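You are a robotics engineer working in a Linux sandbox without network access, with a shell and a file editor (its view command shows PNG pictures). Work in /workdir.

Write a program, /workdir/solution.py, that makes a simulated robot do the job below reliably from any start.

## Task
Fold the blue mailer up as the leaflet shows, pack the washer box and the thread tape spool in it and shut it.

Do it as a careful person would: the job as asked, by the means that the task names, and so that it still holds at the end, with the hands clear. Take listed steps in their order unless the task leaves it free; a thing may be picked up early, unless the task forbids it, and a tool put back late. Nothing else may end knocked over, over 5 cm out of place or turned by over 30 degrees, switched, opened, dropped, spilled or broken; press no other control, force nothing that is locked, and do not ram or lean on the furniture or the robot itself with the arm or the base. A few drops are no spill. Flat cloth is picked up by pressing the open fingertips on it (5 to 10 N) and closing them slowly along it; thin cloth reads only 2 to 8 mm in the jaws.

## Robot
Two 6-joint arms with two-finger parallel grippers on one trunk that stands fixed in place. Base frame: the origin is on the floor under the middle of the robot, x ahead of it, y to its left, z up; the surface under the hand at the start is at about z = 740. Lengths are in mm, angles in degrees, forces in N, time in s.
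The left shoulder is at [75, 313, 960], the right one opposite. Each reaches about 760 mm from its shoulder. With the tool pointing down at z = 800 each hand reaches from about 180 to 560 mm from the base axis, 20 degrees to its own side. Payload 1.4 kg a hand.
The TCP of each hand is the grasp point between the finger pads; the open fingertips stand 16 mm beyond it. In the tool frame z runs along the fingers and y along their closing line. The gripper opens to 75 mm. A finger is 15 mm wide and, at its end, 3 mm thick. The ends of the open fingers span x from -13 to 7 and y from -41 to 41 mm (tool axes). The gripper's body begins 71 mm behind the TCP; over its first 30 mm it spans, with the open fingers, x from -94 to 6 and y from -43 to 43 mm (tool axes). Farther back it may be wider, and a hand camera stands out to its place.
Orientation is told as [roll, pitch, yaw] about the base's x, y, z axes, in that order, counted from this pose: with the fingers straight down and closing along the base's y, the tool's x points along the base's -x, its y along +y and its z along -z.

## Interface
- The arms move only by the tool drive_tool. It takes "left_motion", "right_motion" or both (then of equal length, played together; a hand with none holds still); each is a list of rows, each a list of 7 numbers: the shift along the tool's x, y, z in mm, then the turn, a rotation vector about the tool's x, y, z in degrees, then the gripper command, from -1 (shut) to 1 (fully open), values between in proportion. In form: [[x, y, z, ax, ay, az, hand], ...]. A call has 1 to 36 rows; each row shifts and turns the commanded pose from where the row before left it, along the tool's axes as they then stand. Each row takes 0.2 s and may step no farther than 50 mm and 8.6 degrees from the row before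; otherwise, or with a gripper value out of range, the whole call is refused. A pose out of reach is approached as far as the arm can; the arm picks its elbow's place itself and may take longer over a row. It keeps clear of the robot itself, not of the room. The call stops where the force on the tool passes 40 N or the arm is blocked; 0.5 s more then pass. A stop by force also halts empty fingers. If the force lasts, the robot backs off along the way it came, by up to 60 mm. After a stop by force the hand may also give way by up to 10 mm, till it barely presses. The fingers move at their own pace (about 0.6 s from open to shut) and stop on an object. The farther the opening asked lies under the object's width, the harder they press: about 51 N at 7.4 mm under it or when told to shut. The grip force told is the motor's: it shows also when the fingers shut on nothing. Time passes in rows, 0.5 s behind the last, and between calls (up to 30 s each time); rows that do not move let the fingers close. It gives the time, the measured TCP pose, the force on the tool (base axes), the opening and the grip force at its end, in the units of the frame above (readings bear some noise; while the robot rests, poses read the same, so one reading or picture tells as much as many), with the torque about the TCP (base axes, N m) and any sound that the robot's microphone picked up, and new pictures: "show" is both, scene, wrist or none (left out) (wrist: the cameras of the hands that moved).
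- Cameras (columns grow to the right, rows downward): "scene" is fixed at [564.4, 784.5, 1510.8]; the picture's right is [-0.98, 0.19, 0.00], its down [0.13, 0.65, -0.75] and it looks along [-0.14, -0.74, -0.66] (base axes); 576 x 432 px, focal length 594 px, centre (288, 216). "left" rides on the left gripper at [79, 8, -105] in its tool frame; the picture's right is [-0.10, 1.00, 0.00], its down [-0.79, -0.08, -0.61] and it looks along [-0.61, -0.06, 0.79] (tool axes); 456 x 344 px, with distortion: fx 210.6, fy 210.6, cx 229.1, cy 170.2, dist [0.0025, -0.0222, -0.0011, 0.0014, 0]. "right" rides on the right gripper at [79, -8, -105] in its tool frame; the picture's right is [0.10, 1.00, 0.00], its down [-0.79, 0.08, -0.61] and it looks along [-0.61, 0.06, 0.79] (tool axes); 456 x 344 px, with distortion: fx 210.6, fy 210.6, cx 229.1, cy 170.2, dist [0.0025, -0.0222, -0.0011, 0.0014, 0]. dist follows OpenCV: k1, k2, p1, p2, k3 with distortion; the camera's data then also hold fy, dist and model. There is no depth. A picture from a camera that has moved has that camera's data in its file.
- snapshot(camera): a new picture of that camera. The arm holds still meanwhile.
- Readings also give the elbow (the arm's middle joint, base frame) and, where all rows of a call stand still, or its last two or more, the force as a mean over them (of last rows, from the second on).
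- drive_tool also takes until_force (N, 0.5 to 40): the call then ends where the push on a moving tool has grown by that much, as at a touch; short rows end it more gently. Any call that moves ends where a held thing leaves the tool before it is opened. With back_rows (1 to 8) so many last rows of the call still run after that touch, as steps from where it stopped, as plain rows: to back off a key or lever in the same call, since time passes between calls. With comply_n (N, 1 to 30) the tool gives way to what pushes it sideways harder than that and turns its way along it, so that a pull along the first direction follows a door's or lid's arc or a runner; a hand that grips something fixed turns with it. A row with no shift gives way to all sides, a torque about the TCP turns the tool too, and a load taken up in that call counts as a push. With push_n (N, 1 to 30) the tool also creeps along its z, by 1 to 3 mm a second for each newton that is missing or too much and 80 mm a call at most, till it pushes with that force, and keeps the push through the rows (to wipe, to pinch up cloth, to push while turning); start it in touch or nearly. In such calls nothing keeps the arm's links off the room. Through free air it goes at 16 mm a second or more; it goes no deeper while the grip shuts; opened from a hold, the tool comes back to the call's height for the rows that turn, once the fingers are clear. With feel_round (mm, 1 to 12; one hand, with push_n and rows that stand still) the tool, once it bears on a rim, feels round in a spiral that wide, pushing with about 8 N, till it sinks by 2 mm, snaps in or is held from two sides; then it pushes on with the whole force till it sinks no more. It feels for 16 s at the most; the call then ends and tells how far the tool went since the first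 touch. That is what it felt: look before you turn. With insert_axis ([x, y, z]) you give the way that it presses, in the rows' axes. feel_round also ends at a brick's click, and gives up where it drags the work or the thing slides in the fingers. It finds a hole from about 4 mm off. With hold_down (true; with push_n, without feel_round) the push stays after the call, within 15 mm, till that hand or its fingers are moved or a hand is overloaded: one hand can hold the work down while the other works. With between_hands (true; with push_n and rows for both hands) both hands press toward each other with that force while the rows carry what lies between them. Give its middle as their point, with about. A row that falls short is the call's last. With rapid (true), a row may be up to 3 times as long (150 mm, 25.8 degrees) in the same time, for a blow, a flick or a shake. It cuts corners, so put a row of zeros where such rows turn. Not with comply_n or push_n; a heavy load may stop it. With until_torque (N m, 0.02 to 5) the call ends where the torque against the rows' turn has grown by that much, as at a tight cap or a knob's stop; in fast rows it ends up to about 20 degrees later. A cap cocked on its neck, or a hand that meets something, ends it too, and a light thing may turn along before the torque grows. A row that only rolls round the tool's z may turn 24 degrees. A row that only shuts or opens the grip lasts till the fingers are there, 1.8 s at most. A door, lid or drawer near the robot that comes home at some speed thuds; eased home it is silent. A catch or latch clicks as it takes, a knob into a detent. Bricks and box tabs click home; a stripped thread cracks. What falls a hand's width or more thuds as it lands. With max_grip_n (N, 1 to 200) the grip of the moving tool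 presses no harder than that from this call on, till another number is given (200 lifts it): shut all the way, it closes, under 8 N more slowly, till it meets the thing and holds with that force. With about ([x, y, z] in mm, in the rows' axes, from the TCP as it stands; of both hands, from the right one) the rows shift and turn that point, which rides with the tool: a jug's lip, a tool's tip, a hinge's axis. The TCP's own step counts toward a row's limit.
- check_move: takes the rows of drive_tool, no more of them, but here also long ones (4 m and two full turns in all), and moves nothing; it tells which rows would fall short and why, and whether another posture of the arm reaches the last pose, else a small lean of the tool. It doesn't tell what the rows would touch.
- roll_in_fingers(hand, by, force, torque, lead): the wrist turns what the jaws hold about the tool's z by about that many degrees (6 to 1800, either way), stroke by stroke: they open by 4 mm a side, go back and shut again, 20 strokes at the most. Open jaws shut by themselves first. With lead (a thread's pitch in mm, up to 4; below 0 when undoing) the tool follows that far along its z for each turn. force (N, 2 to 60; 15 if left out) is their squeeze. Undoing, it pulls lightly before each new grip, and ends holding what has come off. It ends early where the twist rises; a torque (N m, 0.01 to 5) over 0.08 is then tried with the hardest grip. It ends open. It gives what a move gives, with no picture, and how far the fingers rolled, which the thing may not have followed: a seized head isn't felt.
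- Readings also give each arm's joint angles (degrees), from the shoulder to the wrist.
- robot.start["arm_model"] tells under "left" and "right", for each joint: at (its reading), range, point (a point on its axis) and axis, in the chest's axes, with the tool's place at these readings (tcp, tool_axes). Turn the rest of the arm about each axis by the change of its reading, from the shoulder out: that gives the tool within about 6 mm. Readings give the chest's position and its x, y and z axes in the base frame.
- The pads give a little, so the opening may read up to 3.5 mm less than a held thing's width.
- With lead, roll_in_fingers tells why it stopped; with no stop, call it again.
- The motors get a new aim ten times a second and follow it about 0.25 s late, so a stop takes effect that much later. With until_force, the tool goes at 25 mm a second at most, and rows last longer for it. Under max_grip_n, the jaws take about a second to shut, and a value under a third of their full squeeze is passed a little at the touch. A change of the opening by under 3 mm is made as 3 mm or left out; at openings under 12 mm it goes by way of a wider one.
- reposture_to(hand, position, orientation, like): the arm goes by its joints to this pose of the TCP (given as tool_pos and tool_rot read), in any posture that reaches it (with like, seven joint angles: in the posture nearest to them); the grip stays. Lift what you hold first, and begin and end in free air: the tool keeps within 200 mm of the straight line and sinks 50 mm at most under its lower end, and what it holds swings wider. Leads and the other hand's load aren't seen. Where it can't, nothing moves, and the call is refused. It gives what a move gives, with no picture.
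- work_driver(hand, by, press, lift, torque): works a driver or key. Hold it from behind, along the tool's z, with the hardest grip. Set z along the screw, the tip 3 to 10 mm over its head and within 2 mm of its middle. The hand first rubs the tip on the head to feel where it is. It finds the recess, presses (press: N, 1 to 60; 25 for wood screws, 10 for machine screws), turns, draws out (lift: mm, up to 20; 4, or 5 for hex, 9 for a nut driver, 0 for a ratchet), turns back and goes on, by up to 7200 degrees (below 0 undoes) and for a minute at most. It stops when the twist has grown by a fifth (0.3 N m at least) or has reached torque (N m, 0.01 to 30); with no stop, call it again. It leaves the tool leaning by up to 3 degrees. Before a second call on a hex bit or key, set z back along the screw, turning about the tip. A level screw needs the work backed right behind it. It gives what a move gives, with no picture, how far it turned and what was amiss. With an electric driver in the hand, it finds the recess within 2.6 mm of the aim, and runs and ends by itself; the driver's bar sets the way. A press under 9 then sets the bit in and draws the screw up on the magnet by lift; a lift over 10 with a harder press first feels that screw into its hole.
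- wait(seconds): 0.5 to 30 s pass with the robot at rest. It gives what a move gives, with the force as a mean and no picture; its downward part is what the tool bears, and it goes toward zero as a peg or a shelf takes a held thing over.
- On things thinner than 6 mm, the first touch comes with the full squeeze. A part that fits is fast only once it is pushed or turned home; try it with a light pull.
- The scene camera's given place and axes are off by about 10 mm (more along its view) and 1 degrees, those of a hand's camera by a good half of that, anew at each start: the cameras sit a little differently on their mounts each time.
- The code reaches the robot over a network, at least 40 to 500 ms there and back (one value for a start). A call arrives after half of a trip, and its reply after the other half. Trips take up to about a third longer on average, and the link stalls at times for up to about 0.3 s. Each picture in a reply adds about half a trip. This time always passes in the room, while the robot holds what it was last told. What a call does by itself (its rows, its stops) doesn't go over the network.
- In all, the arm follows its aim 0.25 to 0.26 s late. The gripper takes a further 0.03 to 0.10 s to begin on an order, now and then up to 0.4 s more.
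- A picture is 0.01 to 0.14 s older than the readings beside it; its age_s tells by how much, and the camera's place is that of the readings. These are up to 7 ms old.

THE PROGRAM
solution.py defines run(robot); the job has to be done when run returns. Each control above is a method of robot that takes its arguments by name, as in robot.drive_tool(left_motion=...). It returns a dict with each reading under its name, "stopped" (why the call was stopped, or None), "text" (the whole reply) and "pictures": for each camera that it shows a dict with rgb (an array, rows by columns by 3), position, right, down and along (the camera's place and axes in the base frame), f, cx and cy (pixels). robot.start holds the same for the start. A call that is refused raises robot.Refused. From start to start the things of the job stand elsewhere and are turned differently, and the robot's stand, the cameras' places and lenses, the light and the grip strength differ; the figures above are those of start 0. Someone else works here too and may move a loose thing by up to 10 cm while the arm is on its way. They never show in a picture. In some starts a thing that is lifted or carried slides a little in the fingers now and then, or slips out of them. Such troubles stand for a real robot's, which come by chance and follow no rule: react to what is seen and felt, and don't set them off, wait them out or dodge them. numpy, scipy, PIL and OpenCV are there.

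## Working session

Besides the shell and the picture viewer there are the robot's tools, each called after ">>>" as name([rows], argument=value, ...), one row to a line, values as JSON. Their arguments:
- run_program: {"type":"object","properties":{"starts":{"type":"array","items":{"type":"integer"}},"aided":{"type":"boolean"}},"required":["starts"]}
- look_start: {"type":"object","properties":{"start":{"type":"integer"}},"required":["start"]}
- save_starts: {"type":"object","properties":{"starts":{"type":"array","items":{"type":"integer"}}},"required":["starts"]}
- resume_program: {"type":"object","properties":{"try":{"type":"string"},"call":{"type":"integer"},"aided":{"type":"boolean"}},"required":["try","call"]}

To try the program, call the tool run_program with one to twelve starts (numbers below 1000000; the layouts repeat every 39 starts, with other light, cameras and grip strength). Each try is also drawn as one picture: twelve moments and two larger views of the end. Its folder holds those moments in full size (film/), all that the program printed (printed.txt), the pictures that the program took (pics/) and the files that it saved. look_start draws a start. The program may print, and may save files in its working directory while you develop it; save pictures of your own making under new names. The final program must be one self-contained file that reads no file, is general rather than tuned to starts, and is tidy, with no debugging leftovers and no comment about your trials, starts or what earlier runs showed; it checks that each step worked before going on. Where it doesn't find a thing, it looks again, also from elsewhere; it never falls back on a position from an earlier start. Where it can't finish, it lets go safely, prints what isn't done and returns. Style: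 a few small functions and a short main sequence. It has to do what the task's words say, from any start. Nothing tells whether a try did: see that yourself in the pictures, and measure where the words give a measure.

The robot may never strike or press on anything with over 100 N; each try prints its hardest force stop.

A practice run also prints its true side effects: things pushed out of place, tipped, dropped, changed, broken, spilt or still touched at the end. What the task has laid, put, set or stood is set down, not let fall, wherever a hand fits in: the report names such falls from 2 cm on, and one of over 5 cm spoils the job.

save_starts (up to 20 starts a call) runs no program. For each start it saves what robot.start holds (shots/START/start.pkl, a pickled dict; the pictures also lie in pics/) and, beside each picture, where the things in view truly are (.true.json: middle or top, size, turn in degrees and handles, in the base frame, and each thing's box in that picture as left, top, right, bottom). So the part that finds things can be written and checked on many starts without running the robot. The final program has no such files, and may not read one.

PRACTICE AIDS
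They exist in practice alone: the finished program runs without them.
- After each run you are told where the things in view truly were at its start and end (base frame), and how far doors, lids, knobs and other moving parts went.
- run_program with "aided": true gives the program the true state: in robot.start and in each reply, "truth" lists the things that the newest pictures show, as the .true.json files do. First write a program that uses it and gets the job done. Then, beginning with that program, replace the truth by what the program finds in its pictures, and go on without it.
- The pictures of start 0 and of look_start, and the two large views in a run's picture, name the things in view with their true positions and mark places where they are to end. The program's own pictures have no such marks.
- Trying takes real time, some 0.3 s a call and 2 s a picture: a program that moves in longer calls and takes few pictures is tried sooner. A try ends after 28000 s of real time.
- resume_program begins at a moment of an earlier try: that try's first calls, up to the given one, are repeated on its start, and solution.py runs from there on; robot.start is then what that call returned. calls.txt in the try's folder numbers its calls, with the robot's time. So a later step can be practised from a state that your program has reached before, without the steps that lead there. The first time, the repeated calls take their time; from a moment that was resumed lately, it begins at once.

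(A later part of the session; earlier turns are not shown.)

View /workdir/tmp/a.png

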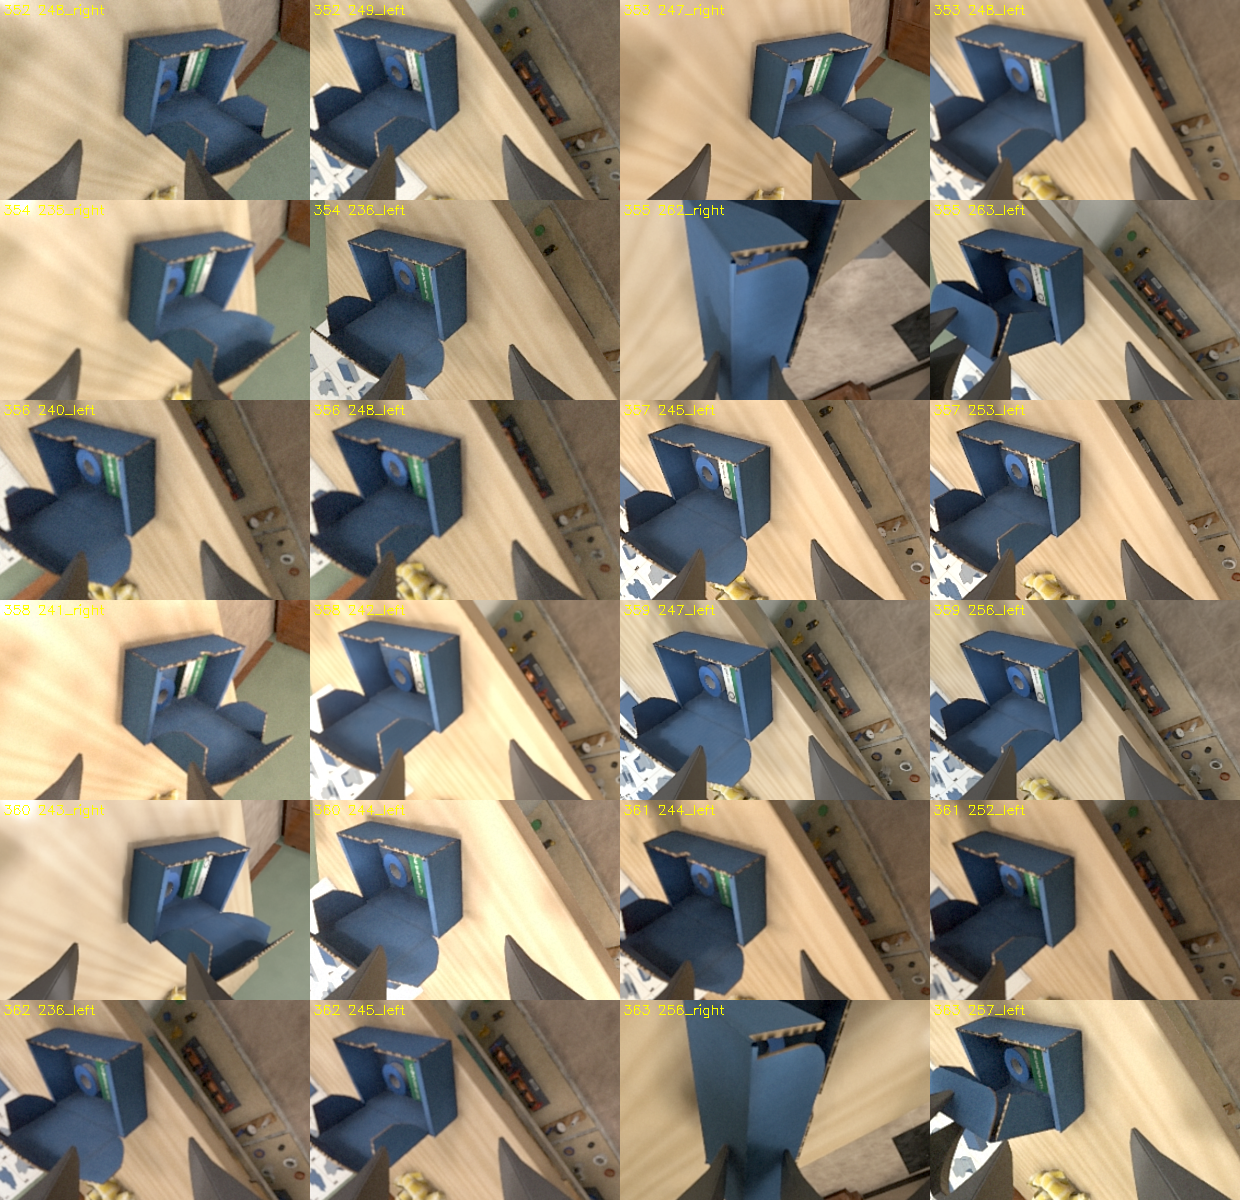

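```bash
cd /workdir; sed -n 1000,1420p solution.py
```

```text
    return aim(box, [55, 84, height], [.56, back, .6], [1, 0, 0], force=[0, 0, -force])


def hook(box, angle, force=0):
    """The left hand's lower finger under the front wall, with the floor swung up by this angle."""
    def ray(a):
        return np.array([0, -cos(a), sin(a)])
    slope = np.interp(angle, [10, 45], [SLOPE, 60])
    point = apply(tipped(np.eye(4), angle), FRONT_RIM) - 25 * ray(max(angle, slope))
    push = force * (ray(angle + 90) - ray(angle) * (angle < slope))
    return aim(box, point, ray(slope), [-1, 0, 0], 72, UP, push, pace=14)


def under_rim(box, raised=0):
    """The left hand's way down past the front wall's rim and under it, upright at first to keep off the trunk."""
    way = ((-12, 130, 80, 40), (-12, 30, 84, 35), (-10, 0, 83, 15), (-4, -13, 74, 10), (8, -26, SLOPE, 10))
    rim = apply(tipped(np.eye(4), raised), FRONT_RIM)
    return [aim(box, rim + [0, y, z], [0, -cos(slope), sin(slope)], [-1, 0, 0], 72, UP, pace=pace)
            for y, z, slope, pace in way]


def wall_load(F, height, press, torque):
    """The force and the torque of a pinch so high up a wall that presses the crease down and bends the wall inward."""
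    down = F[:3, :3].T @ [0, 0, -press]
    return down, np.cross([0, 0, -height], down) - [torque, 0, 0]


def wall_grip(box, side, angle, gap=0, press=0, torque=0, tilt=38, pace=14):
    """A hand's pinch on the front wall."""
    F = walled(box, side, -1, angle)
    return aim(F, [44, 0, 34], tilted(tilt), [1, 0, 0], gap, None, *wall_load(F, 34, press, torque), pace)


def front_grip(box, angle, gap=0, **loads):
    """The left hand's steeper pinch, which it keeps while the front wall turns a long way."""
    return wall_grip(box, -1, angle, gap, tilt=24, **loads)


def swing_aims(box):
    """The left hand's chief poses while it swings the floor up and lays it down again."""
    return [*under_rim(box)[1:], hook(box, 50), hook(box, SWING), front_grip(tipped(box, 57), 5), front_grip(box, 72)]


def pinches_card(cell, side):
    return 1 < cell.arms[side].opening < 7


def swing_floor(cell):
    """Creases the back wall: the right hand holds it down, and the left one swings the floor up over it.
    On its way back the left hand pinches the front wall."""
    raised = max(cell.angles["back"], 0)
    if raised < 8:
        slide_to_edge(cell)
    box, lifted = cell.box, hold_back_wall(cell.box, 15)
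    cell.go(1, hold_back_wall(box, 12).shifted(110 * UP, 40), hold_back_wall(box, 30), hold_back_wall(box, 9),
            hold_back_wall(box, 5, 11))
    cell.go(-1, *under_rim(box, raised),
            *(hook(box, angle, .7 + angle / 130) for angle in np.linspace(raised + 10, SWING, 9)))
    cell.wait(3)
    cell.go(-1, hook(box, 85), hook(box, 65), *(front_grip(tipped(box, 57), 3, gap) for gap in (66, 20, 0, 0)))
    cell.angles["floor"] = 57
    cell.rest({1: [hold_back_wall(box, 9), lifted, lifted.backed(60)]})


def catch_front(cell):
    """Pinches the front wall where it has been left standing."""
    floor = cell.angles["floor"]
    around = front_grip(tipped(cell.box, floor), max(cell.angles["front"], 57 - floor), 72)
    cell.go(-1, around.backed(60).shifted(50 * UP, 40), around.backed(45), around, around.opened(0), around.opened(0))


def bend_front(cell):
    """Lays the floor down by the pinched front wall, takes it to the bench and bends that wall well over."""
    box, turned = cell.box, yawed(cell.bench, 24)
    way, lower = untwist(inv(box) @ turned), [angle for angle in (45, 33, 20) if angle < cell.angles["floor"]]
    cell.go(-1, *(front_grip(tipped(box, angle), 72 - 1.2 * angle, press=1) for angle in lower),
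            front_grip(box, 74, press=2, torque=110),
            *(front_grip(box @ twist(way * share), 85, press=2, torque=130) for share in np.linspace(0, 1, 5)),
            *(front_grip(turned, angle, press=1 + angle / 50, torque=2.1 * angle) for angle in (100, 115, 128, 140)))
    check(pinches_card(cell, -1), "the front wall has slipped from the fingers")
    cell.wait(11)
    cell.box, cell.angles["floor"] = yawed(cell.bench, -10), 0
    cell.go(-1, front_grip(turned, 115, press=1, torque=100), front_grip(turned, 88, press=1),
            front_grip(cell.box, 88, press=1), front_grip(cell.box, 85))
    let_go(cell, -1)


def crease_front(cell):
    """Raises the front wall, and the back wall by half. After a mishap either the floor or the lid may lie flat."""
    if cell.tries:
        cell.look(*({"floor": floor, "back": back, "front": front} for floor, back, front in
                    ((0, 0, 0), (25, 25, 0), (50, 50, 0), (0, 45, 25), (0, 45, 60))))
    if cell.angles["floor"] < 40 and cell.angles["front"] < 20:
        swing_floor(cell)
    else:
        catch_front(cell)
    check(pinches_card(cell, -1), "the front wall wasn't caught")
    bend_front(cell)
    cell.look({"front": 81, "back": 45})
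    check(cell.angles["front"] > 72, "the front wall doesn't stay up")


def let_go(cell, side, distance=70, gap=30):
    """Opens a hand and draws it back."""
    cell.hold(None)
    here = cell.arms[side].aim
    slack = Aim(here.pose, gap)
    cell.rest({side: [here.opened(here.gap), slack, slack.backed(distance), slack.backed(distance).shifted(40 * UP)]})


def crease_back(cell):
    """Bends the back wall well over by its right ear."""
    def grip(angle, gap=0, torque=0, out=0, pace=14):
        F = walled(box, 1, 1, angle)
        load = wall_load(F, 33, torque / 108 + (torque > 0), torque)
        return aim(F, [104 + out, 0, 33 + out / 4], tilted(30), [-1, 0, 0], gap, None, *load, pace)
    box, rest = cell.box, cell.angles["back"]
    first = max(rest, 47) + 10
    cell.go(1, grip(80, 45, out=90, pace=40), grip(first, 45, out=45, pace=30), grip(first, 45, pace=20),
            grip(first), grip(first))
    check(pinches_card(cell, 1), "the back wall wasn't caught")
    cell.go(1, *(grip(angle, torque=4 * (angle - max(rest, angle / 2))) for angle in np.linspace(first + 15, 140, 5)))
    cell.wait(11)
    cell.rest({1: [grip(110, torque=100), grip(84), grip(84, 30), grip(84, 30, out=45, pace=30),
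                   grip(84, 30, out=90, pace=40)]})
    cell.look({"back": 78})
    check(cell.angles["back"] > 68, "the back wall doesn't stay up")


def take_front_wall(cell, side):
    """One hand takes the box by its front wall and holds it at the bench."""
    if cell.holder == side:
        return
    if cell.holder:
        let_go(cell, cell.holder)
        cell.look()
    around = wall_grip(cell.box, side, cell.angles["front"], 36, pace=20)
    cell.go(side, around.backed(70).shifted(50 * UP, 40), around.backed(45), around, around.opened(0),
            wall_grip(cell.box, side, 88, press=1), wall_grip(cell.bench, side, 88, press=2))
    check(pinches_card(cell, side), "the front wall wasn't caught")
    cell.box, cell.angles["front"] = cell.bench, 88
    cell.hold(side)
    cell.look()


def back_to_bench(cell):
    """Slides the box back if it has wandered from the bench."""
    off = place(inv(cell.bench) @ cell.box)
    if norm(off[:2]) > 25 or abs(off[2]) > 8:
        take_front_wall(cell, -1)
        let_go(cell, -1)
        cell.look()


# ---------------------------------------------------------------- ears and sides

def fold_ear(cell, side, wall):
    """Pokes an ear far inward, so that it springs back to square. At first its wall comes along."""
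    def poke(angle, force=0, clear=0):
        F = walled(cell.box, side, wall, np.interp(angle, [70, 110], [90, rest]))
        normal = np.array([-sin(angle), cos(angle), 0])
        height = np.interp(angle, [40, 70, 130], [25, 17, 8]) if wall > 0 else 17
        lean = np.interp(angle, [0, 60, 150], [-.05, .05, .45])
        return aim(F, [85 + 36 * cos(angle), 36 * sin(angle), height] - (5 + clear) * normal,
                   tilted(np.interp(height, [17, 25], [35, 41])) + [0, lean, 0], [-1, 0, 0],
                   force=force * (normal - .35 * UP * (angle > 95)), pace=14)
    take_front_wall(cell, -side)
    ear, rest = named(side, WALL[wall] + " ear"), cell.angles[WALL[wall]]
    before, after = poke(0, clear=12 + .7 * (90 - rest)), poke(85, clear=8)
    cell.go(side, before.backed(70, 40), before.backed(35), before,
            *(poke(angle, 1.5 + angle / 165) for angle in np.linspace(20, 150 if wall > 0 else 144, 7)))
    cell.wait(6)
    cell.rest({side: [poke(125, 1), poke(105), after, after.backed(70)]})
    cell.look({ear: 88})
    check(cell.angles[ear] > 65, "an ear doesn't stay in")


ROLL = ((45, 50, 40), (70, 48, 40), (100, 45, 39), (115, 42, 38), (130, 38, 37), (145, 33, 36), (160, 30, 32))
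SPRUNG = 52, 48, 63      # where the outer wall, the top and the inner wall spring back to if the tabs don't hold


def side_angles(side, *angles):
    return {named(side, part): angle for part, angle in zip(("outer", "top", "inner"), angles)}


def stands(cell, side):
    return cell.angles[named(side, "outer")] > 80


def on_inner_wall(raised, bent, out):
    """A point on the inner wall's outside, with the outer wall raised and the inner one bent over by these angles."""
    legs = ((HEIGHT, raised), (7, raised + bent / 2), (out, raised + bent), (2, raised + bent - 90))
    return np.array([HALF_WIDTH, 0, 1.5]) + sum(length * tilted(90 - angle) for length, angle in legs)


def astride(F, point, tilt, gap, force=(0, 0, 0), pace=12):
    """A hand astride a side of the box, with its inner finger at this point."""
    wrist = tilted(tilt) * cos(32) + [0, -sin(32), 0]
    return aim(F, point, wrist, [0, -1, 0], gap, tilted(90 + tilt), force, pace=pace)


def rolled(box, side, share):
    """The mailer's frame, rolled by this share of what it takes to lift a side well off the table."""
    return frame(p=8 * share * UP) @ box @ hinge([-side * HALF_WIDTH, 0, 0], [0, -side, 0], 15 * share)


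def seen_roll(cell, box, side):
    """By which share the box is rolled, as the free hand sees it."""
    views = [cell.view(side)]
    return min(np.linspace(0, 1, 5), key=lambda each: search_mailer(views, rolled(box, side, each), cell.angles, ())[2])


def roll_box(cell, side):
    """The holding hand rolls the box, and takes it anew if it turns in the fingers instead. Gives where it stood."""
    for _ in range(4):
        box = cell.box
        level, half, full = (wall_grip(rolled(box, side, share), -side, 88) for share in (0, .5, 1))
        cell.go(-side, half, full)
        if seen_roll(cell, box, side) > .7:
            return box
        cell.go(-side, half, level)
        let_go(cell, -side)
        cell.look()
        take_front_wall(cell, -side)
    raise Trouble("the box keeps turning in the fingers")


def rolling(box, side, sprung, bent, prop, out, raised=90, loose=0):
    """One finger props the outer wall so high up, and the other rolls the inner wall over and down.
    An inner wall that has sprung back is half over already, and resists only at the end."""
    point = on_inner_wall(raised, bent, out)
    span = point - ([HALF_WIDTH, 0, 0] + prop * tilted(90 - raised) + 2 * tilted(180 - raised))
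    push = [-raised / 45, 0, min(120 - bent, 0) / 14] if sprung else [-1.2 * (bent < 90), 0, -bent / 50]
    return astride(sided(box, side), point + loose / 2 * unit(span), np.degrees(np.arctan2(span[2], -span[0])),
                   norm(span) + loose, np.multiply(push, not loose))


def get_under(cell, side, point):
    """With the box rolled, the free hand gets under the lifted side, to this point. Gives the frame of that side."""
    box = roll_box(cell, side)
    F = sided(box, side)
    cell.go(side, *(astride(F, point + [out, 0, up], 58, 0, pace=pace)
                    for out, up, pace in ((70, 20, 40), (42, -18, 25), (8, -15, 20), (0, 0, 20))))
    cell.go(-side, wall_grip(rolled(box, side, .5), -side, 88), wall_grip(box, -side, 88, press=3))
    return F


def raise_side(cell, side):
    """Raises a flat side, and turns its inner wall half over."""
    cell.clicked = False
    F = get_under(cell, side, on_inner_wall(20, 15, 40))
    cell.go(side, *(astride(F, on_inner_wall(raised, bent, 42), 55, gap, raised / 80 * tilted(-raised - bent))
                    for raised, bent, gap in ((36, 14, 0), (52, 15, 20), (68, 16, 40), (84, 20, 54))))
    cell.go(side, *(rolling(cell.box, side, False, *each) for each in ROLL[:3]))
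    cell.angles.update(side_angles(side, *SPRUNG))


def prop_side(cell, side):
    """Bends an outer wall up again that has been pulled down with its inner wall still bent."""
    def prop(raised, force=0):
        return astride(F, on_inner_wall(raised, 0, -19), 55, 0, force * tilted(-raised))
    F = get_under(cell, side, on_inner_wall(50, 0, -15))
    cell.go(side, *(prop(raised, raised / 30) for raised in (60, 75, 90)))
    cell.wait(8)
    cell.rest({side: [prop(70, 1), prop(45), prop(45).shifted(55 * F[:3, 0] + 25 * UP)]})
    cell.angles.update(side_angles(side, *SPRUNG))


def catch_side(cell, side):
    """Takes up a side that has sprung open. It would push the box away, so the other hand has to hold on meanwhile."""
    cell.look({"back": 90})
    around = [rolling(cell.box, side, True, bent, 45, 39, raised, loose)
              for bent, raised, loose in ((85, 54, 14), (85, 60, 0), (65, 75, 0))]
    cell.go(side, around[0].backed(60, 40), *around)
    cell.go(side, *(rolling(cell.box, side, True, *each) for each in ROLL[:3]))


def around_lid(box, side, angle, gap, out=0, pace=20):
    return aim(walled(box, side, 1, angle), [62 + out, 0, 112 + out / 3], tilted(70), UP, gap, pace=pace)


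def hold_upright(cell, side):
    """One hand sets the back wall upright, so that its ear is out of the way, and holds the box by the lid."""
    cell.go(side, *(around_lid(cell.box, side, *each) for each in
                    ((88, 70, 95, 40), (80, 70, 80), (80, 70), (84, 8), (92, 8), (92, 0))))
    check(pinches_card(cell, side), "the lid wasn't caught")
    cell.hold(side)


def seat_tabs(cell, side):
    """Pinches the inner wall to the outer one; then the inner finger alone drags its tabs down into their slots."""
    def inner(x, height, gap, out=0, down=0, pace=12):
        return astride(F, [x, 0, height], 0, gap, [out, down / 4, -down], pace)
    F = sided(cell.box, side)
    cell.go(side, inner(57, 24, 30, 0, 1), inner(51, 15, 36, 0, 1, pace=7), inner(49, 4, 38, 0, 3, pace=3))
    height = cell.arms[side].pose()[2, 3] - TABLE + 10
    for push in (6.5, 8):
        cell.go(side, *(inner(87 - gap, height, gap) for gap in (38, 24, 15, 9, 9, 9)))
        cell.work(inner(78, height, 9, push, 2), inner(78, height, 15, push, 3), *[inner(78, height, 15, push, 16)] * 3,
                  inner(78, height, 15, 2, 8), inner(72, height, 22, 0, 3))
        if cell.clicked:
            break
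    cell.work(inner(55, height, 60), inner(55, height, 60).shifted(75 * UP, 25))


def press_side(cell, side):
    """Presses on top of a side with the fingers' slanting edge, so that its tabs click home."""
    def top(height, force=0, pace=20):
        return aim(sided(cell.box, side), [62, -4, height], tilted(37) + [0, -.12, 0], [-1, 0, 0],
                   force=[0, 0, -force], pace=pace)
    cell.go(side, top(85).backed(45), top(80), top(62, 2, 10), top(61, 24))
    cell.wait(1.5)
    cell.rest({side: [top(61, 2), top(85), top(85).backed(45)]})


def check_side(cell, side):
    """Without a click, a look along the side tells how it has been left. Only after several tries does that do."""
    if cell.clicked:
        cell.look(side_angles(side, 90, 90, 90))
    else:
        cell.go(side, aim(sided(cell.box, side), *WORK_VIEWS[0], 75, pace=40))
        cell.look(*(side_angles(side, *each) for each in (SPRUNG, (0, 0, 0), (0, 150, 30), (90, 80, 100))))
        cell.rest({side: []})
    check(stands(cell, side), "the side has sprung open")
    check(cell.clicked or cell.tries > 1, "the tabs haven't clicked home")


def fold_side(cell, side):
    """Raises the outer wall, and locks the inner wall over the ears."""
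    take_front_wall(cell, -side)
    sprung = cell.angles[named(side, "top")] + cell.angles[named(side, "inner")] > 60
    if not sprung:
        raise_side(cell, side)
    elif cell.angles[named(side, "outer")] < 40:
        prop_side(cell, side)
    if not stands(cell, -side):
        let_go(cell, -side)
        hold_upright(cell, -side)
    if sprung:
        catch_side(cell, side)
    cell.go(side, *(rolling(cell.box, side, sprung, *each) for each in ROLL[3:]))
    cell.wait(4)
    seat_tabs(cell, side)
    press_side(cell, side)
    let_go(cell, -side, 95, 50)
    cell.angles["front"] = cell.angles["back"] = 88 if cell.clicked or stands(cell, -side) else 82
    check_side(cell, side)


# ---------------------------------------------------------------- the goods

TILTS, LIFT = (32, 42), 30
FOLDED = {crease: 90 for crease in PANELS if crease.split()[-1] not in ("floor", "lid", "flap", "wing")}


def rim_points(box, angles):
    frames = (box @ panel_frames(angles))[RIM_PANEL]
    return np.einsum("nij,nj->ni", frames[:, :3, :3], RIM_START) + frames[:, :3, 3]


def other_goods(cell, good):
    """The points of each other good that is known to lie on the table."""
    return [apply(pose, other.solid) for other, pose in cell.goods.items() if other is not good and pose is not None]


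def grasp(pose, tilt, slope=0, gap=75, force=0, pace=20):
    """The left hand round a good, leaning toward the x of its pose."""
    return aim(pose @ hinge([0, 0, 9], [1, 0, 0], slope), [-tilt / 14, 0, 2 + 6 * sin(tilt)], tilted(tilt),
               [1, 0, 0], gap, force=[0, 0, -force], pace=pace)


def beside_lid(box):
    """The left hand on its way round the lid's wing."""
    return grasp(box @ frame(turn(UP, -90), [-215, 80, 135]), TILTS[0], pace=40)


def choose_grasp(cell, good, pose, mailer, tilts):
    """How easily the good can be taken at this pose beside the mailer's points, and by which pose, tilt and slope."""
    def ease(option):
        taking = grasp(*option)
        over, poses = taking.backed(100).pose, [taking.pose, taking.shifted(LIFT * UP).pose]
        poses += [frame(p=share * (gate - over[:3, 3])) @ over for share in (0, .3, .6)]
        reach, room = min(leeway(-1, each) for each in poses[:3]), min(clearance(each, points) for each in poses)
        return min(reach, 3 * reach, room / 2 - 4, 14) - abs(option[2]) / 3
    gate = beside_lid(cell.bench).pose[:3, 3]
    points = np.vstack([mailer[mailer[:, 2] > TABLE + 10], *other_goods(cell, good), np.zeros(3)])
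    poses = [yawed(pose, heading) for heading in range(0, 360, 20 if good.round else 180)]
    best = max(product(poses, tilts, (0,) if good.round else (0, -10, 10)), key=ease)
    return ease(best), best


def seek(cell, good, views):
    """Finds the good in these views or, failing that, from elsewhere. Notes the other good too if it shows."""
    for stand in (*STANDS, None):
        found = {each: find_good(views, each, cell.table, cell.box @ panel_frames(cell.angles)) for each in GOODS}
        cell.goods.update({each: pose for each, pose in found.items() if pose is not None})
        if found[good] is not None:
            return
        check(stand is not None, f"the {good.name} isn't to be seen")
        cell.go(-1, cell.arms[-1].aim.shifted(max(TABLE + 200 - cell.arms[-1].pose()[2, 3], 0) * UP))
        views = cell.tour(frame(p=50 * UP) @ stand, SURVEY)
        cell.rest({1: []})


def toward_left_arm(point):
    return unit((shoulder(-1) - point) * [1, 1, 0])


def within_reach(cell, good, mailer, tilts):
    """The good's pose if it can be taken there, or else the best one on its way to the left arm."""
    def ease(way):
        return min(choose_grasp(cell, good, frame(p=way * near) @ pose, mailer, tilts)[0], 6) - way / 20
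    pose = cell.goods[good]
    near = toward_left_arm(pose[:3, 3])
    if ease(0) > 1:
        return pose
    ways = [way for way in range(30, 181, 30) if cell.table.room_at(pose[:3, 3] + way * near) > 40]
    return frame(p=max([0, *ways], key=ease) * near) @ pose


def draw_near(cell, good, pose):
```

```bash
cd /workdir; sed -n 1420,1780p solution.py
```

```text
def draw_near(cell, good, pose):
    """Slides the good to this pose, with a fingertip on top of it."""
    def tip(point, height, force=0, pace=15):
        return aim(np.eye(4), point + (good.height + height) * UP, UP + 1.1 * near, np.cross(near, UP),
                   force=force * (near / 2 - UP), pace=pace)
    start, end = cell.goods[good][:3, 3], pose[:3, 3]
    near, cell.goods[good] = toward_left_arm(start), pose
    cell.go(-1, tip(start + 30 * near, 60, pace=35), tip(start, 12), tip(start, -3, 3), tip(end, -3, 3),
            tip(end - 5 * near, 0), tip(end, 50))


def reach_over(cell, good, tilts):
    """Brings the open left hand over the good, and again while a look shows it to lie elsewhere. Gives the grasp."""
    arm, mailer = cell.arms[-1], rim_points(cell.box, cell.angles)
    for looks in range(6):
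        pose = within_reach(cell, good, mailer, tilts)
        if looks and norm(pose - cell.goods[good]) > 1:
            draw_near(cell, good, pose)
        _, hold = choose_grasp(cell, good, pose, mailer, tilts)
        over = grasp(*hold).backed(100, 40)
        if looks and arm.opening > 70 and norm(over.pose[:3, 3] - arm.pose()[:3, 3]) < 60:
            break
        cell.go(-1, over.shifted(60 * UP, 40), over)
        seek(cell, good, [cell.view(-1)])
    return hold


def pick(cell, good, tilts):
    """Takes the good with the left hand, after a last look from close by, and lifts it a little. Gives the tilt."""
    pose, tilt, slope = reach_over(cell, good, tilts)
    cell.go(-1, *(grasp(pose, tilt, slope).backed(distance) for distance in (100, 45)))
    if (seen := find_good([cell.view(-1)], good, cell.table, cell.box @ panel_frames(cell.angles))) is not None:
        *shift, yaw = place(inv(pose) @ seen)
        check(norm(shift) < 30 and (good.round or abs(sin(yaw)) < .3), f"the {good.name} has moved")
        pose = frame(pose[:3, :3], seen[:3, 3])
    around, closed = grasp(pose, tilt, slope, force=1, pace=5), grasp(pose, tilt, slope, gap=0)
    cell.go(-1, around.backed(38, 10), around.backed(14, 10), around)
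    cell.go(-1, grasp(pose, tilt, slope, gap=0, force=1), closed, closed, closed,
            grasp(pose, tilt, gap=0).shifted(LIFT * UP, 15), max_grip_n=25)
    check(holds(cell, good), f"the {good.name} wasn't caught")
    return tilt


def holds(cell, good):
    return -6 < cell.arms[-1].opening - good.width < 4


def carry(cell, good, tilt, *poses):
    cell.go(-1, *(grasp(pose, tilt, gap=0, pace=25) for pose in poses))
    check(holds(cell, good), f"the {good.name} has slipped out")


def put(cell, good, tilt, pose):
    """Sets the good down at this pose and lets go."""
    cell.go(-1, grasp(frame(p=12 * UP) @ pose, tilt, gap=0, pace=12), grasp(pose, tilt, gap=0, force=1.5, pace=4))
    check(holds(cell, good), f"the {good.name} has slipped out")
    free = grasp(pose, tilt, gap=good.width + 7)
    cell.go(-1, free, free, free.backed(20, 10), free.backed(45), free.backed(45).shifted(60 * UP), max_grip_n=200)


def swept_points(cell):
    """The points that the blank passes on its way to the edge and on to the bench, those where the hands work,
    and those that will lie behind the lid."""
    lays = [cell.box, *route(cell.box, cell.edge_pose, cell.turning)]
    carried = [flat(*each) for each in np.linspace(place(cell.edge_pose), place(yawed(cell.bench, 24)), 6)]
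    carried += [yawed(cell.bench, yaw) for yaw in (12, 0, -10)]
    hands = apply(cell.bench, list(product(range(-280, 281, 40), range(-100, 121, 44), [0])))
    rims = [rim_points(each, {}) for each in lays] + [rim_points(each, {"back": 45}) for each in carried]
    return np.vstack([hands, *rims, apply(cell.bench, [[-80, y, 0] for y in range(120, 401, 20)])])


def clear_way(cell, good):
    """Moves the good aside if it lies in the blank's way or couldn't be packed from where it is."""
    def suits(pose, margin):
        return (norm((swept - pose[:3, 3])[:, :2], axis=1).min() > 45 + 2 * margin
                and choose_grasp(cell, good, pose, folded, TILTS)[0] > margin)
    swept, folded = swept_points(cell), rim_points(cell.bench, FOLDED)
    if cell.goods[good] is None:
        seek(cell, good, [])
    if suits(cell.goods[good], 3):
        return
    spots = GRID[::5, ::5][(cell.table.room[::5, ::5] > 55) & (norm(GRID[::5, ::5] - shoulder(-1), axis=2) < 720)]
    poses = [flat(*spot[:2], np.degrees(np.arctan2(*toward_left_arm(spot)[1::-1])))
             for spot in sorted(spots, key=lambda spot: norm(spot - cell.goods[good][:3, 3]))
             if all(norm(spot - other.mean(0)) > 95 for other in other_goods(cell, good))]
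    pose = next((pose for margin in (8, 3, 0) for pose in poses if suits(pose, margin)), None)
    check(pose is not None, f"there is no room for the {good.name}")
    tilt = pick(cell, good, [tilt for tilt in (18, *TILTS) if leeway(-1, grasp(pose, tilt).pose) > 0] or TILTS)
    carry(cell, good, tilt, frame(p=LIFT * UP) @ pose)
    put(cell, good, tilt, pose)
    cell.goods[good] = pose


def carry_in(cell, good):
    """Carries the good round the lid's wing and over the left side, and sets it on the floor's free half."""
    def at(*point):
        return cell.box @ frame(turn(UP, -90), point)
    back_to_bench(cell)
    cell.go(-1, beside_lid(cell.box))
    tilt = pick(cell, good, TILTS)
    start = apply(inv(cell.box), cell.goods[good][:3, 3])
    carry(cell, good, tilt, at(-205, np.clip(start[1], 0, 110), LIFT), at(-205, -5, LIFT))
    cell.look()
    x, y = 31 * cell.free_half, tilt - 29
    carry(cell, good, tilt, at(-150, -5, 72), at(x, -5, 72), at(x, y, 62))
    put(cell, good, tilt, at(x, y, 3))
    cell.rest({-1: [cell.arms[-1].aim.shifted(-130 * cell.box[:3, 0] - 20 * cell.box[:3, 1])]})


def pack(cell, good):
    """Puts the good in the box, unless it has slipped into it already."""
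    spot = find_inside(cell.look(), good, cell.box) if cell.tries else None
    if spot is None:
        carry_in(cell, good)
        spot = find_inside(cell.look(), good, cell.box)
    check(spot is not None, f"the {good.name} isn't in the box")
    cell.goods[good], cell.free_half = None, -1 if spot[0] > 0 else 1


# ---------------------------------------------------------------- the lid

LID_CREASE = np.array([0, HALF_DEPTH, HEIGHT + THICK / 2])


def lidded(box, side, lean):
    """The lid's frame, like a wall's, at this lean from the vertical."""
    return walled(box @ frame(p=HEIGHT * UP), side, 1, 90 + lean)


def flapped(box, side, lean, bend):
    return lidded(box, side, lean) @ frame(turn([-1, 0, 0], bend), LID_DEPTH * UP)


def lean_of_lid(cell):
    return cell.angles["back"] + cell.angles["lid"] - 90


def take_lid(cell, side):
    """One hand holds the box by the lid, from the side, across the wing that is still flat."""
    def grip(lean, gap=0, press=0):
        return aim(lidded(cell.box, side, lean), [59, 0, 28], tilted(65), -UP, gap, force=[0, 0, -press])
    if cell.holder != side:
        around = grip(lean_of_lid(cell), 56)
        cell.go(side, around.backed(125, 40), around, around.opened(0), grip(0, press=3), grip(0, press=3))
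        check(pinches_card(cell, side), "the lid wasn't caught")
        cell.angles["lid"] = 90 - cell.angles["back"]
        cell.hold(side)
        cell.look()


def take_flap(cell, side):
    """One hand holds the box by the folded flap."""
    F = flapped(cell.box, side, lean_of_lid(cell), cell.angles["flap"])
    around = aim(F, [44, 0, 22], tilted(45), [1, 0, 0], 40)
    pressed = Aim(around.pose, 0, np.r_[-5 * UP, 0, 0, 0], around.pace)
    cell.go(side, around.backed(70, 40), around, around.opened(0), pressed, pressed)
    check(pinches_card(cell, side), "the flap wasn't caught")
    cell.hold(side)
    cell.look()


def fold_wing(cell, side):
    """One finger sweeps the wing inward; the other gets behind the lid, and both squeeze the wing on."""
    def sweep(angle, gap=0, force=0, clear=0, out=31):
        normal = np.array([-sin(angle), cos(angle), 0])
        point = [77 + out * cos(angle), out * sin(angle), np.interp(angle, [90, 150], [48, 38])]
        point = point - (clear + np.interp(angle, [0, 80, 100], [5.5, 4.5, 1.5])) * normal
        wrist = tilted(65) + [0, np.interp(angle, [0, 60, 95, 135], [.14, .25, .25, .05]), 0]
        return aim(lidded(cell.box, side, lean_of_lid(cell)), point, wrist, -UP, gap, [0, -1, 0],
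                   force * np.clip(1 - rest / (angle + 1), 0, 1) * normal * [1, angle < 100, 0], pace=14)
    wing = named(side, "wing")
    rest = cell.angles[wing]
    before, after = sweep(0, clear=14, out=35), sweep(85, 42, clear=6, out=26)
    cell.work(before.backed(50, 40), before, sweep(20, 0, .9, out=35), sweep(40, 0, 1.7, out=35))
    cell.work(sweep(60, 0, 2.4, out=33), sweep(78, 46, 3.1))
    cell.work(sweep(95, 46, 3.5), sweep(115, 39, 3.2), sweep(135, 28, 2.1))
    cell.work(sweep(150, 19), sweep(160, 14))
    cell.wait(6)
    cell.work(sweep(150, 17, out=26), sweep(130, 26, 1, out=26), sweep(110, 36, out=26), after, after.backed(45))
    cell.rest({side: []})
    cell.look({wing: 92})
    check(cell.angles[wing] > 86, "a wing doesn't stay in")


def fold_first_wing(cell):
    back_to_bench(cell)
    take_lid(cell, -1)
    fold_wing(cell, 1)


def poke_flap(cell, angle, force=0, clear=0, pace=10):
    """The right hand's closed fingertips behind the flap, which is bent by this angle."""
    normal, out = np.array([0, cos(angle), -sin(angle)]), np.interp(angle, [50, 100], [44, 37])
    point = [25, out * sin(angle), LID_DEPTH + out * cos(angle)] - (5 + clear) * normal
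    wrist = tilted(np.interp(angle, [0, 90], [36, 24])) + [0, .12, 0]
    return aim(lidded(cell.box, 1, lean_of_lid(cell)), point, wrist, [1, 0, 0],
               force=force * np.array([0, cos(angle - 18), -sin(angle - 18)]), pace=pace)


def push_flap_over(cell):
    """Pushes the flap on in small steps, the harder the more the fingertips lag."""
    reached, force = 10, 3
    for _ in range(14):
        goal = min(reached + 15, 104)
        cell.work(poke_flap(cell, goal, force))
        _, ahead, up = apply(inv(lidded(cell.box, 1, lean_of_lid(cell))), cell.arms[1].pose()[:3, 3])
        reached = np.degrees(np.arctan2(ahead, up - LID_DEPTH)) + 7
        force = np.clip(force + (goal - reached) / 8, 3, 10)
        if reached > 100:
            return


def fold_flap(cell):
    """Pokes the flap over, only so far that it still springs against the front wall when shut."""
    take_lid(cell, -1)
    before = poke_flap(cell, 0, clear=16, pace=20)
    cell.work(before.backed(55, 40), before, poke_flap(cell, 10, 1.5))
    push_flap_over(cell)
    cell.wait(4)
    after = poke_flap(cell, 55, clear=8)
    cell.work(poke_flap(cell, 80, 2), after, after.backed(50))
    cell.rest({1: []})
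    cell.look({"flap": 62})
    check(cell.angles["flap"] > 45, "the flap doesn't stay bent")


def fold_second_wing(cell):
    if cell.holder:
        let_go(cell, -1, 125, 36)
        cell.look()
    take_flap(cell, 1)
    fold_wing(cell, -1)
    let_go(cell, 1, gap=36)
    cell.look()


def straddle(box, lean, bend, force, loose=0):
    """The right hand astride the crease between lid and flap, with a finger on each."""
    front = apply(flapped(np.eye(4), 1, lean, bend), [0, -1.5, 33])
    gap = apply(lidded(np.eye(4), 1, lean), [0, -1.5, (front[2] - 60) / cos(lean)])[1] - front[1]
    return aim(box, front, tilted(np.interp(lean, [0, 26], [32, 12])), [1, 0, 0], gap + loose, [0, 1, 0],
               [0, -force / 10, -force], pace=12)


def wedged(cell):
    """The lid's lean and the flap's bend, as the places of the fingertips on them tell."""
    arm = cell.arms[1]
    tips = apply(inv(cell.box) @ arm.pose(), [[3, s * arm.opening / 2, 0] for s in (1, -1)]) - LID_CREASE
    front, rear = sorted(tips, key=lambda tip: tip[1])
    lean = np.degrees(np.arctan2(-rear[1], rear[2])) + 1
    _, back, up = turn([1, 0, 0], -lean) @ front
    return lean, np.degrees(np.arctan2(-back, up - LID_DEPTH)) + 5


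def tighten_wedge(cell, least):
    """Squeezes the flap toward the lid till it will pass behind the front wall, but not till it loses its spring."""
    for _ in range(4):
        (lean, bend), here = wedged(cell), cell.arms[1].aim
        check(cell.angles["flap"] > 97 and abs(lean - lean_of_lid(cell)) < 9, "the flap has slipped from the fingers")
        if bend > least:
            return
        cell.go(1, Aim(here.pose, here.gap - max(3, (least + 5 - bend) / 2.5), here.load, 4))
        cell.look({"lid": cell.angles["lid"], "flap": 116})
    raise Trouble("the flap doesn't bend far enough")


def tuck_flap(cell):
    """Wedges flap and lid between the fingers, and turns the hand about the lid's crease till the flap is in."""
    def at(lean, *grip):
        return straddle(cell.box @ hinge(LID_CREASE, [1, 0, 0], rest * (1 - lean / 48)), lean, *grip)
    rest = max(lean_of_lid(cell) - 3, 0)
    over = at(0, cell.angles["flap"], 0, 14)
    cell.go(1, over.shifted(cell.box[:3, :3] @ [60, -30, 40], 40), over.backed(20, 25), over, at(6, 85, 2.2, 14),
            at(11, 100, 3.6, 10), at(16, 102, 4), at(26, 116, 4.7))
    cell.look({"lid": 24 + rest / 2, "flap": 110})
    for lean, least in ((46, 116), (72, 113)):
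        tighten_wedge(cell, least)
        here, crease = cell.arms[1].aim, apply(cell.box, LID_CREASE)
        cell.go(1, *(Aim(hinge(crease, cell.box[:3, 0], angle) @ here.pose, here.gap, here.load, 12)
                     for angle in np.linspace(0, lean - lean_of_lid(cell), 4)[1:]))
        cell.look({"lid": lean, "flap": 120})
    check(lean_of_lid(cell) > 64 and cell.angles["flap"] > 95, "the flap hasn't gone in")


def shut(cell):
    """Tucks the flap in, presses the lid home and looks at it from low down."""
    def on_lid(lean, force=0, lift=0):
        point = apply(lidded(np.eye(4), 1, lean), [0, -1.5 - lift, 72])
        return aim(cell.box, point, [.15, .05, 1], [1, 0, 0], 66, [0, -1, 0], [0, 0, -force], [-33 * force, 0, 0], 12)
    if cell.tries:
        cell.look(*({"lid": lean, "flap": 80} for lean in (15, 45, 80)))
    if lean_of_lid(cell) < 64:
        tuck_flap(cell)
    else:
        cell.go(1, on_lid(73, lift=40))
    cell.go(1, on_lid(73, 4))
    cell.go(1, on_lid(82, 5.5), on_lid(90, 7), on_lid(91, 9))
    cell.wait(12)
    cell.rest({1: [on_lid(90, 3), on_lid(90, lift=10), on_lid(90, lift=60)]})
    cell.go(1, aim(cell.box, [200, -40, 40], [.85, -.1, .5], [0, -1, 0], pace=30))
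    cell.angles["flap"] = 88
    cell.look({"lid": 90})
    cell.rest({1: []})
    check(lean_of_lid(cell) > 85, "the lid doesn't stay shut")


# ---------------------------------------------------------------- the job

def get_clear(cell, side):
    """Lets go of what this hand holds, of a good only on the ground, and takes the hand back."""
    arm = cell.arms[side]
    here = arm.aim.opened(arm.aim.gap)
    if here.gap == 0 and arm.opening > 35:
        here = here.shifted((TABLE + 14 - here.pose[2, 3]) * UP, 10)
    slack = here.opened(min(arm.opening + 24, 75))
    if cell.bench is not None and norm(arm.pose() - home(cell.bench, side).pose) > 20:
        cell.go(side, here, slack, slack, slack.backed(60, 20), slack.backed(60).shifted(50 * UP), max_grip_n=200)
        cell.rest({side: []})


def attempt(cell, step, *args):
    """Tries a step up to four times, with a new look after each mishap. Gives what went wrong at last, or None."""
    for cell.tries in range(4):
        try:
            if cell.tries and cell.bench is not None:
                cell.look()
            step(cell, *args)
            return None
        except Exception as trouble:
            mishap = trouble
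        cell.hold(None)
        for side in (1, -1) * 2:
            with suppress(Trouble, cell.robot.Refused):
                get_clear(cell, side)
    return mishap


STEPS = [("finding the things", survey),
         *((f"clearing the {good.name} out of the way", clear_way, good) for good in GOODS),
         ("sliding the blank to the edge", slide_to_edge),
         ("measuring the arms", measure_arms),
         ("raising the front wall", crease_front),
         ("raising the back wall", crease_back),
         *((f"folding in the {named(side, WALL[wall])} ear", fold_ear, side, wall)
           for side, wall in product((1, -1), (-1, 1))),
         *((f"locking the {named(side, 'side')}", fold_side, side) for side in (-1, 1)),
         *((f"packing the {good.name}", pack, good) for good in GOODS),
         ("folding the right wing", fold_first_wing),
         ("folding the flap", fold_flap),
         ("folding the left wing", fold_second_wing),
         ("shutting the lid", shut)]


def run(robot):
    cell = Cell(robot)
    for index, (name, *step) in enumerate(STEPS):
        if mishap := attempt(cell, *step):
            print(f"Gave up {name}: {mishap}. Not done: {', '.join(name for name, *_ in STEPS[index:])}.")
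            return
    print("The mailer is folded, packed and shut.")
```

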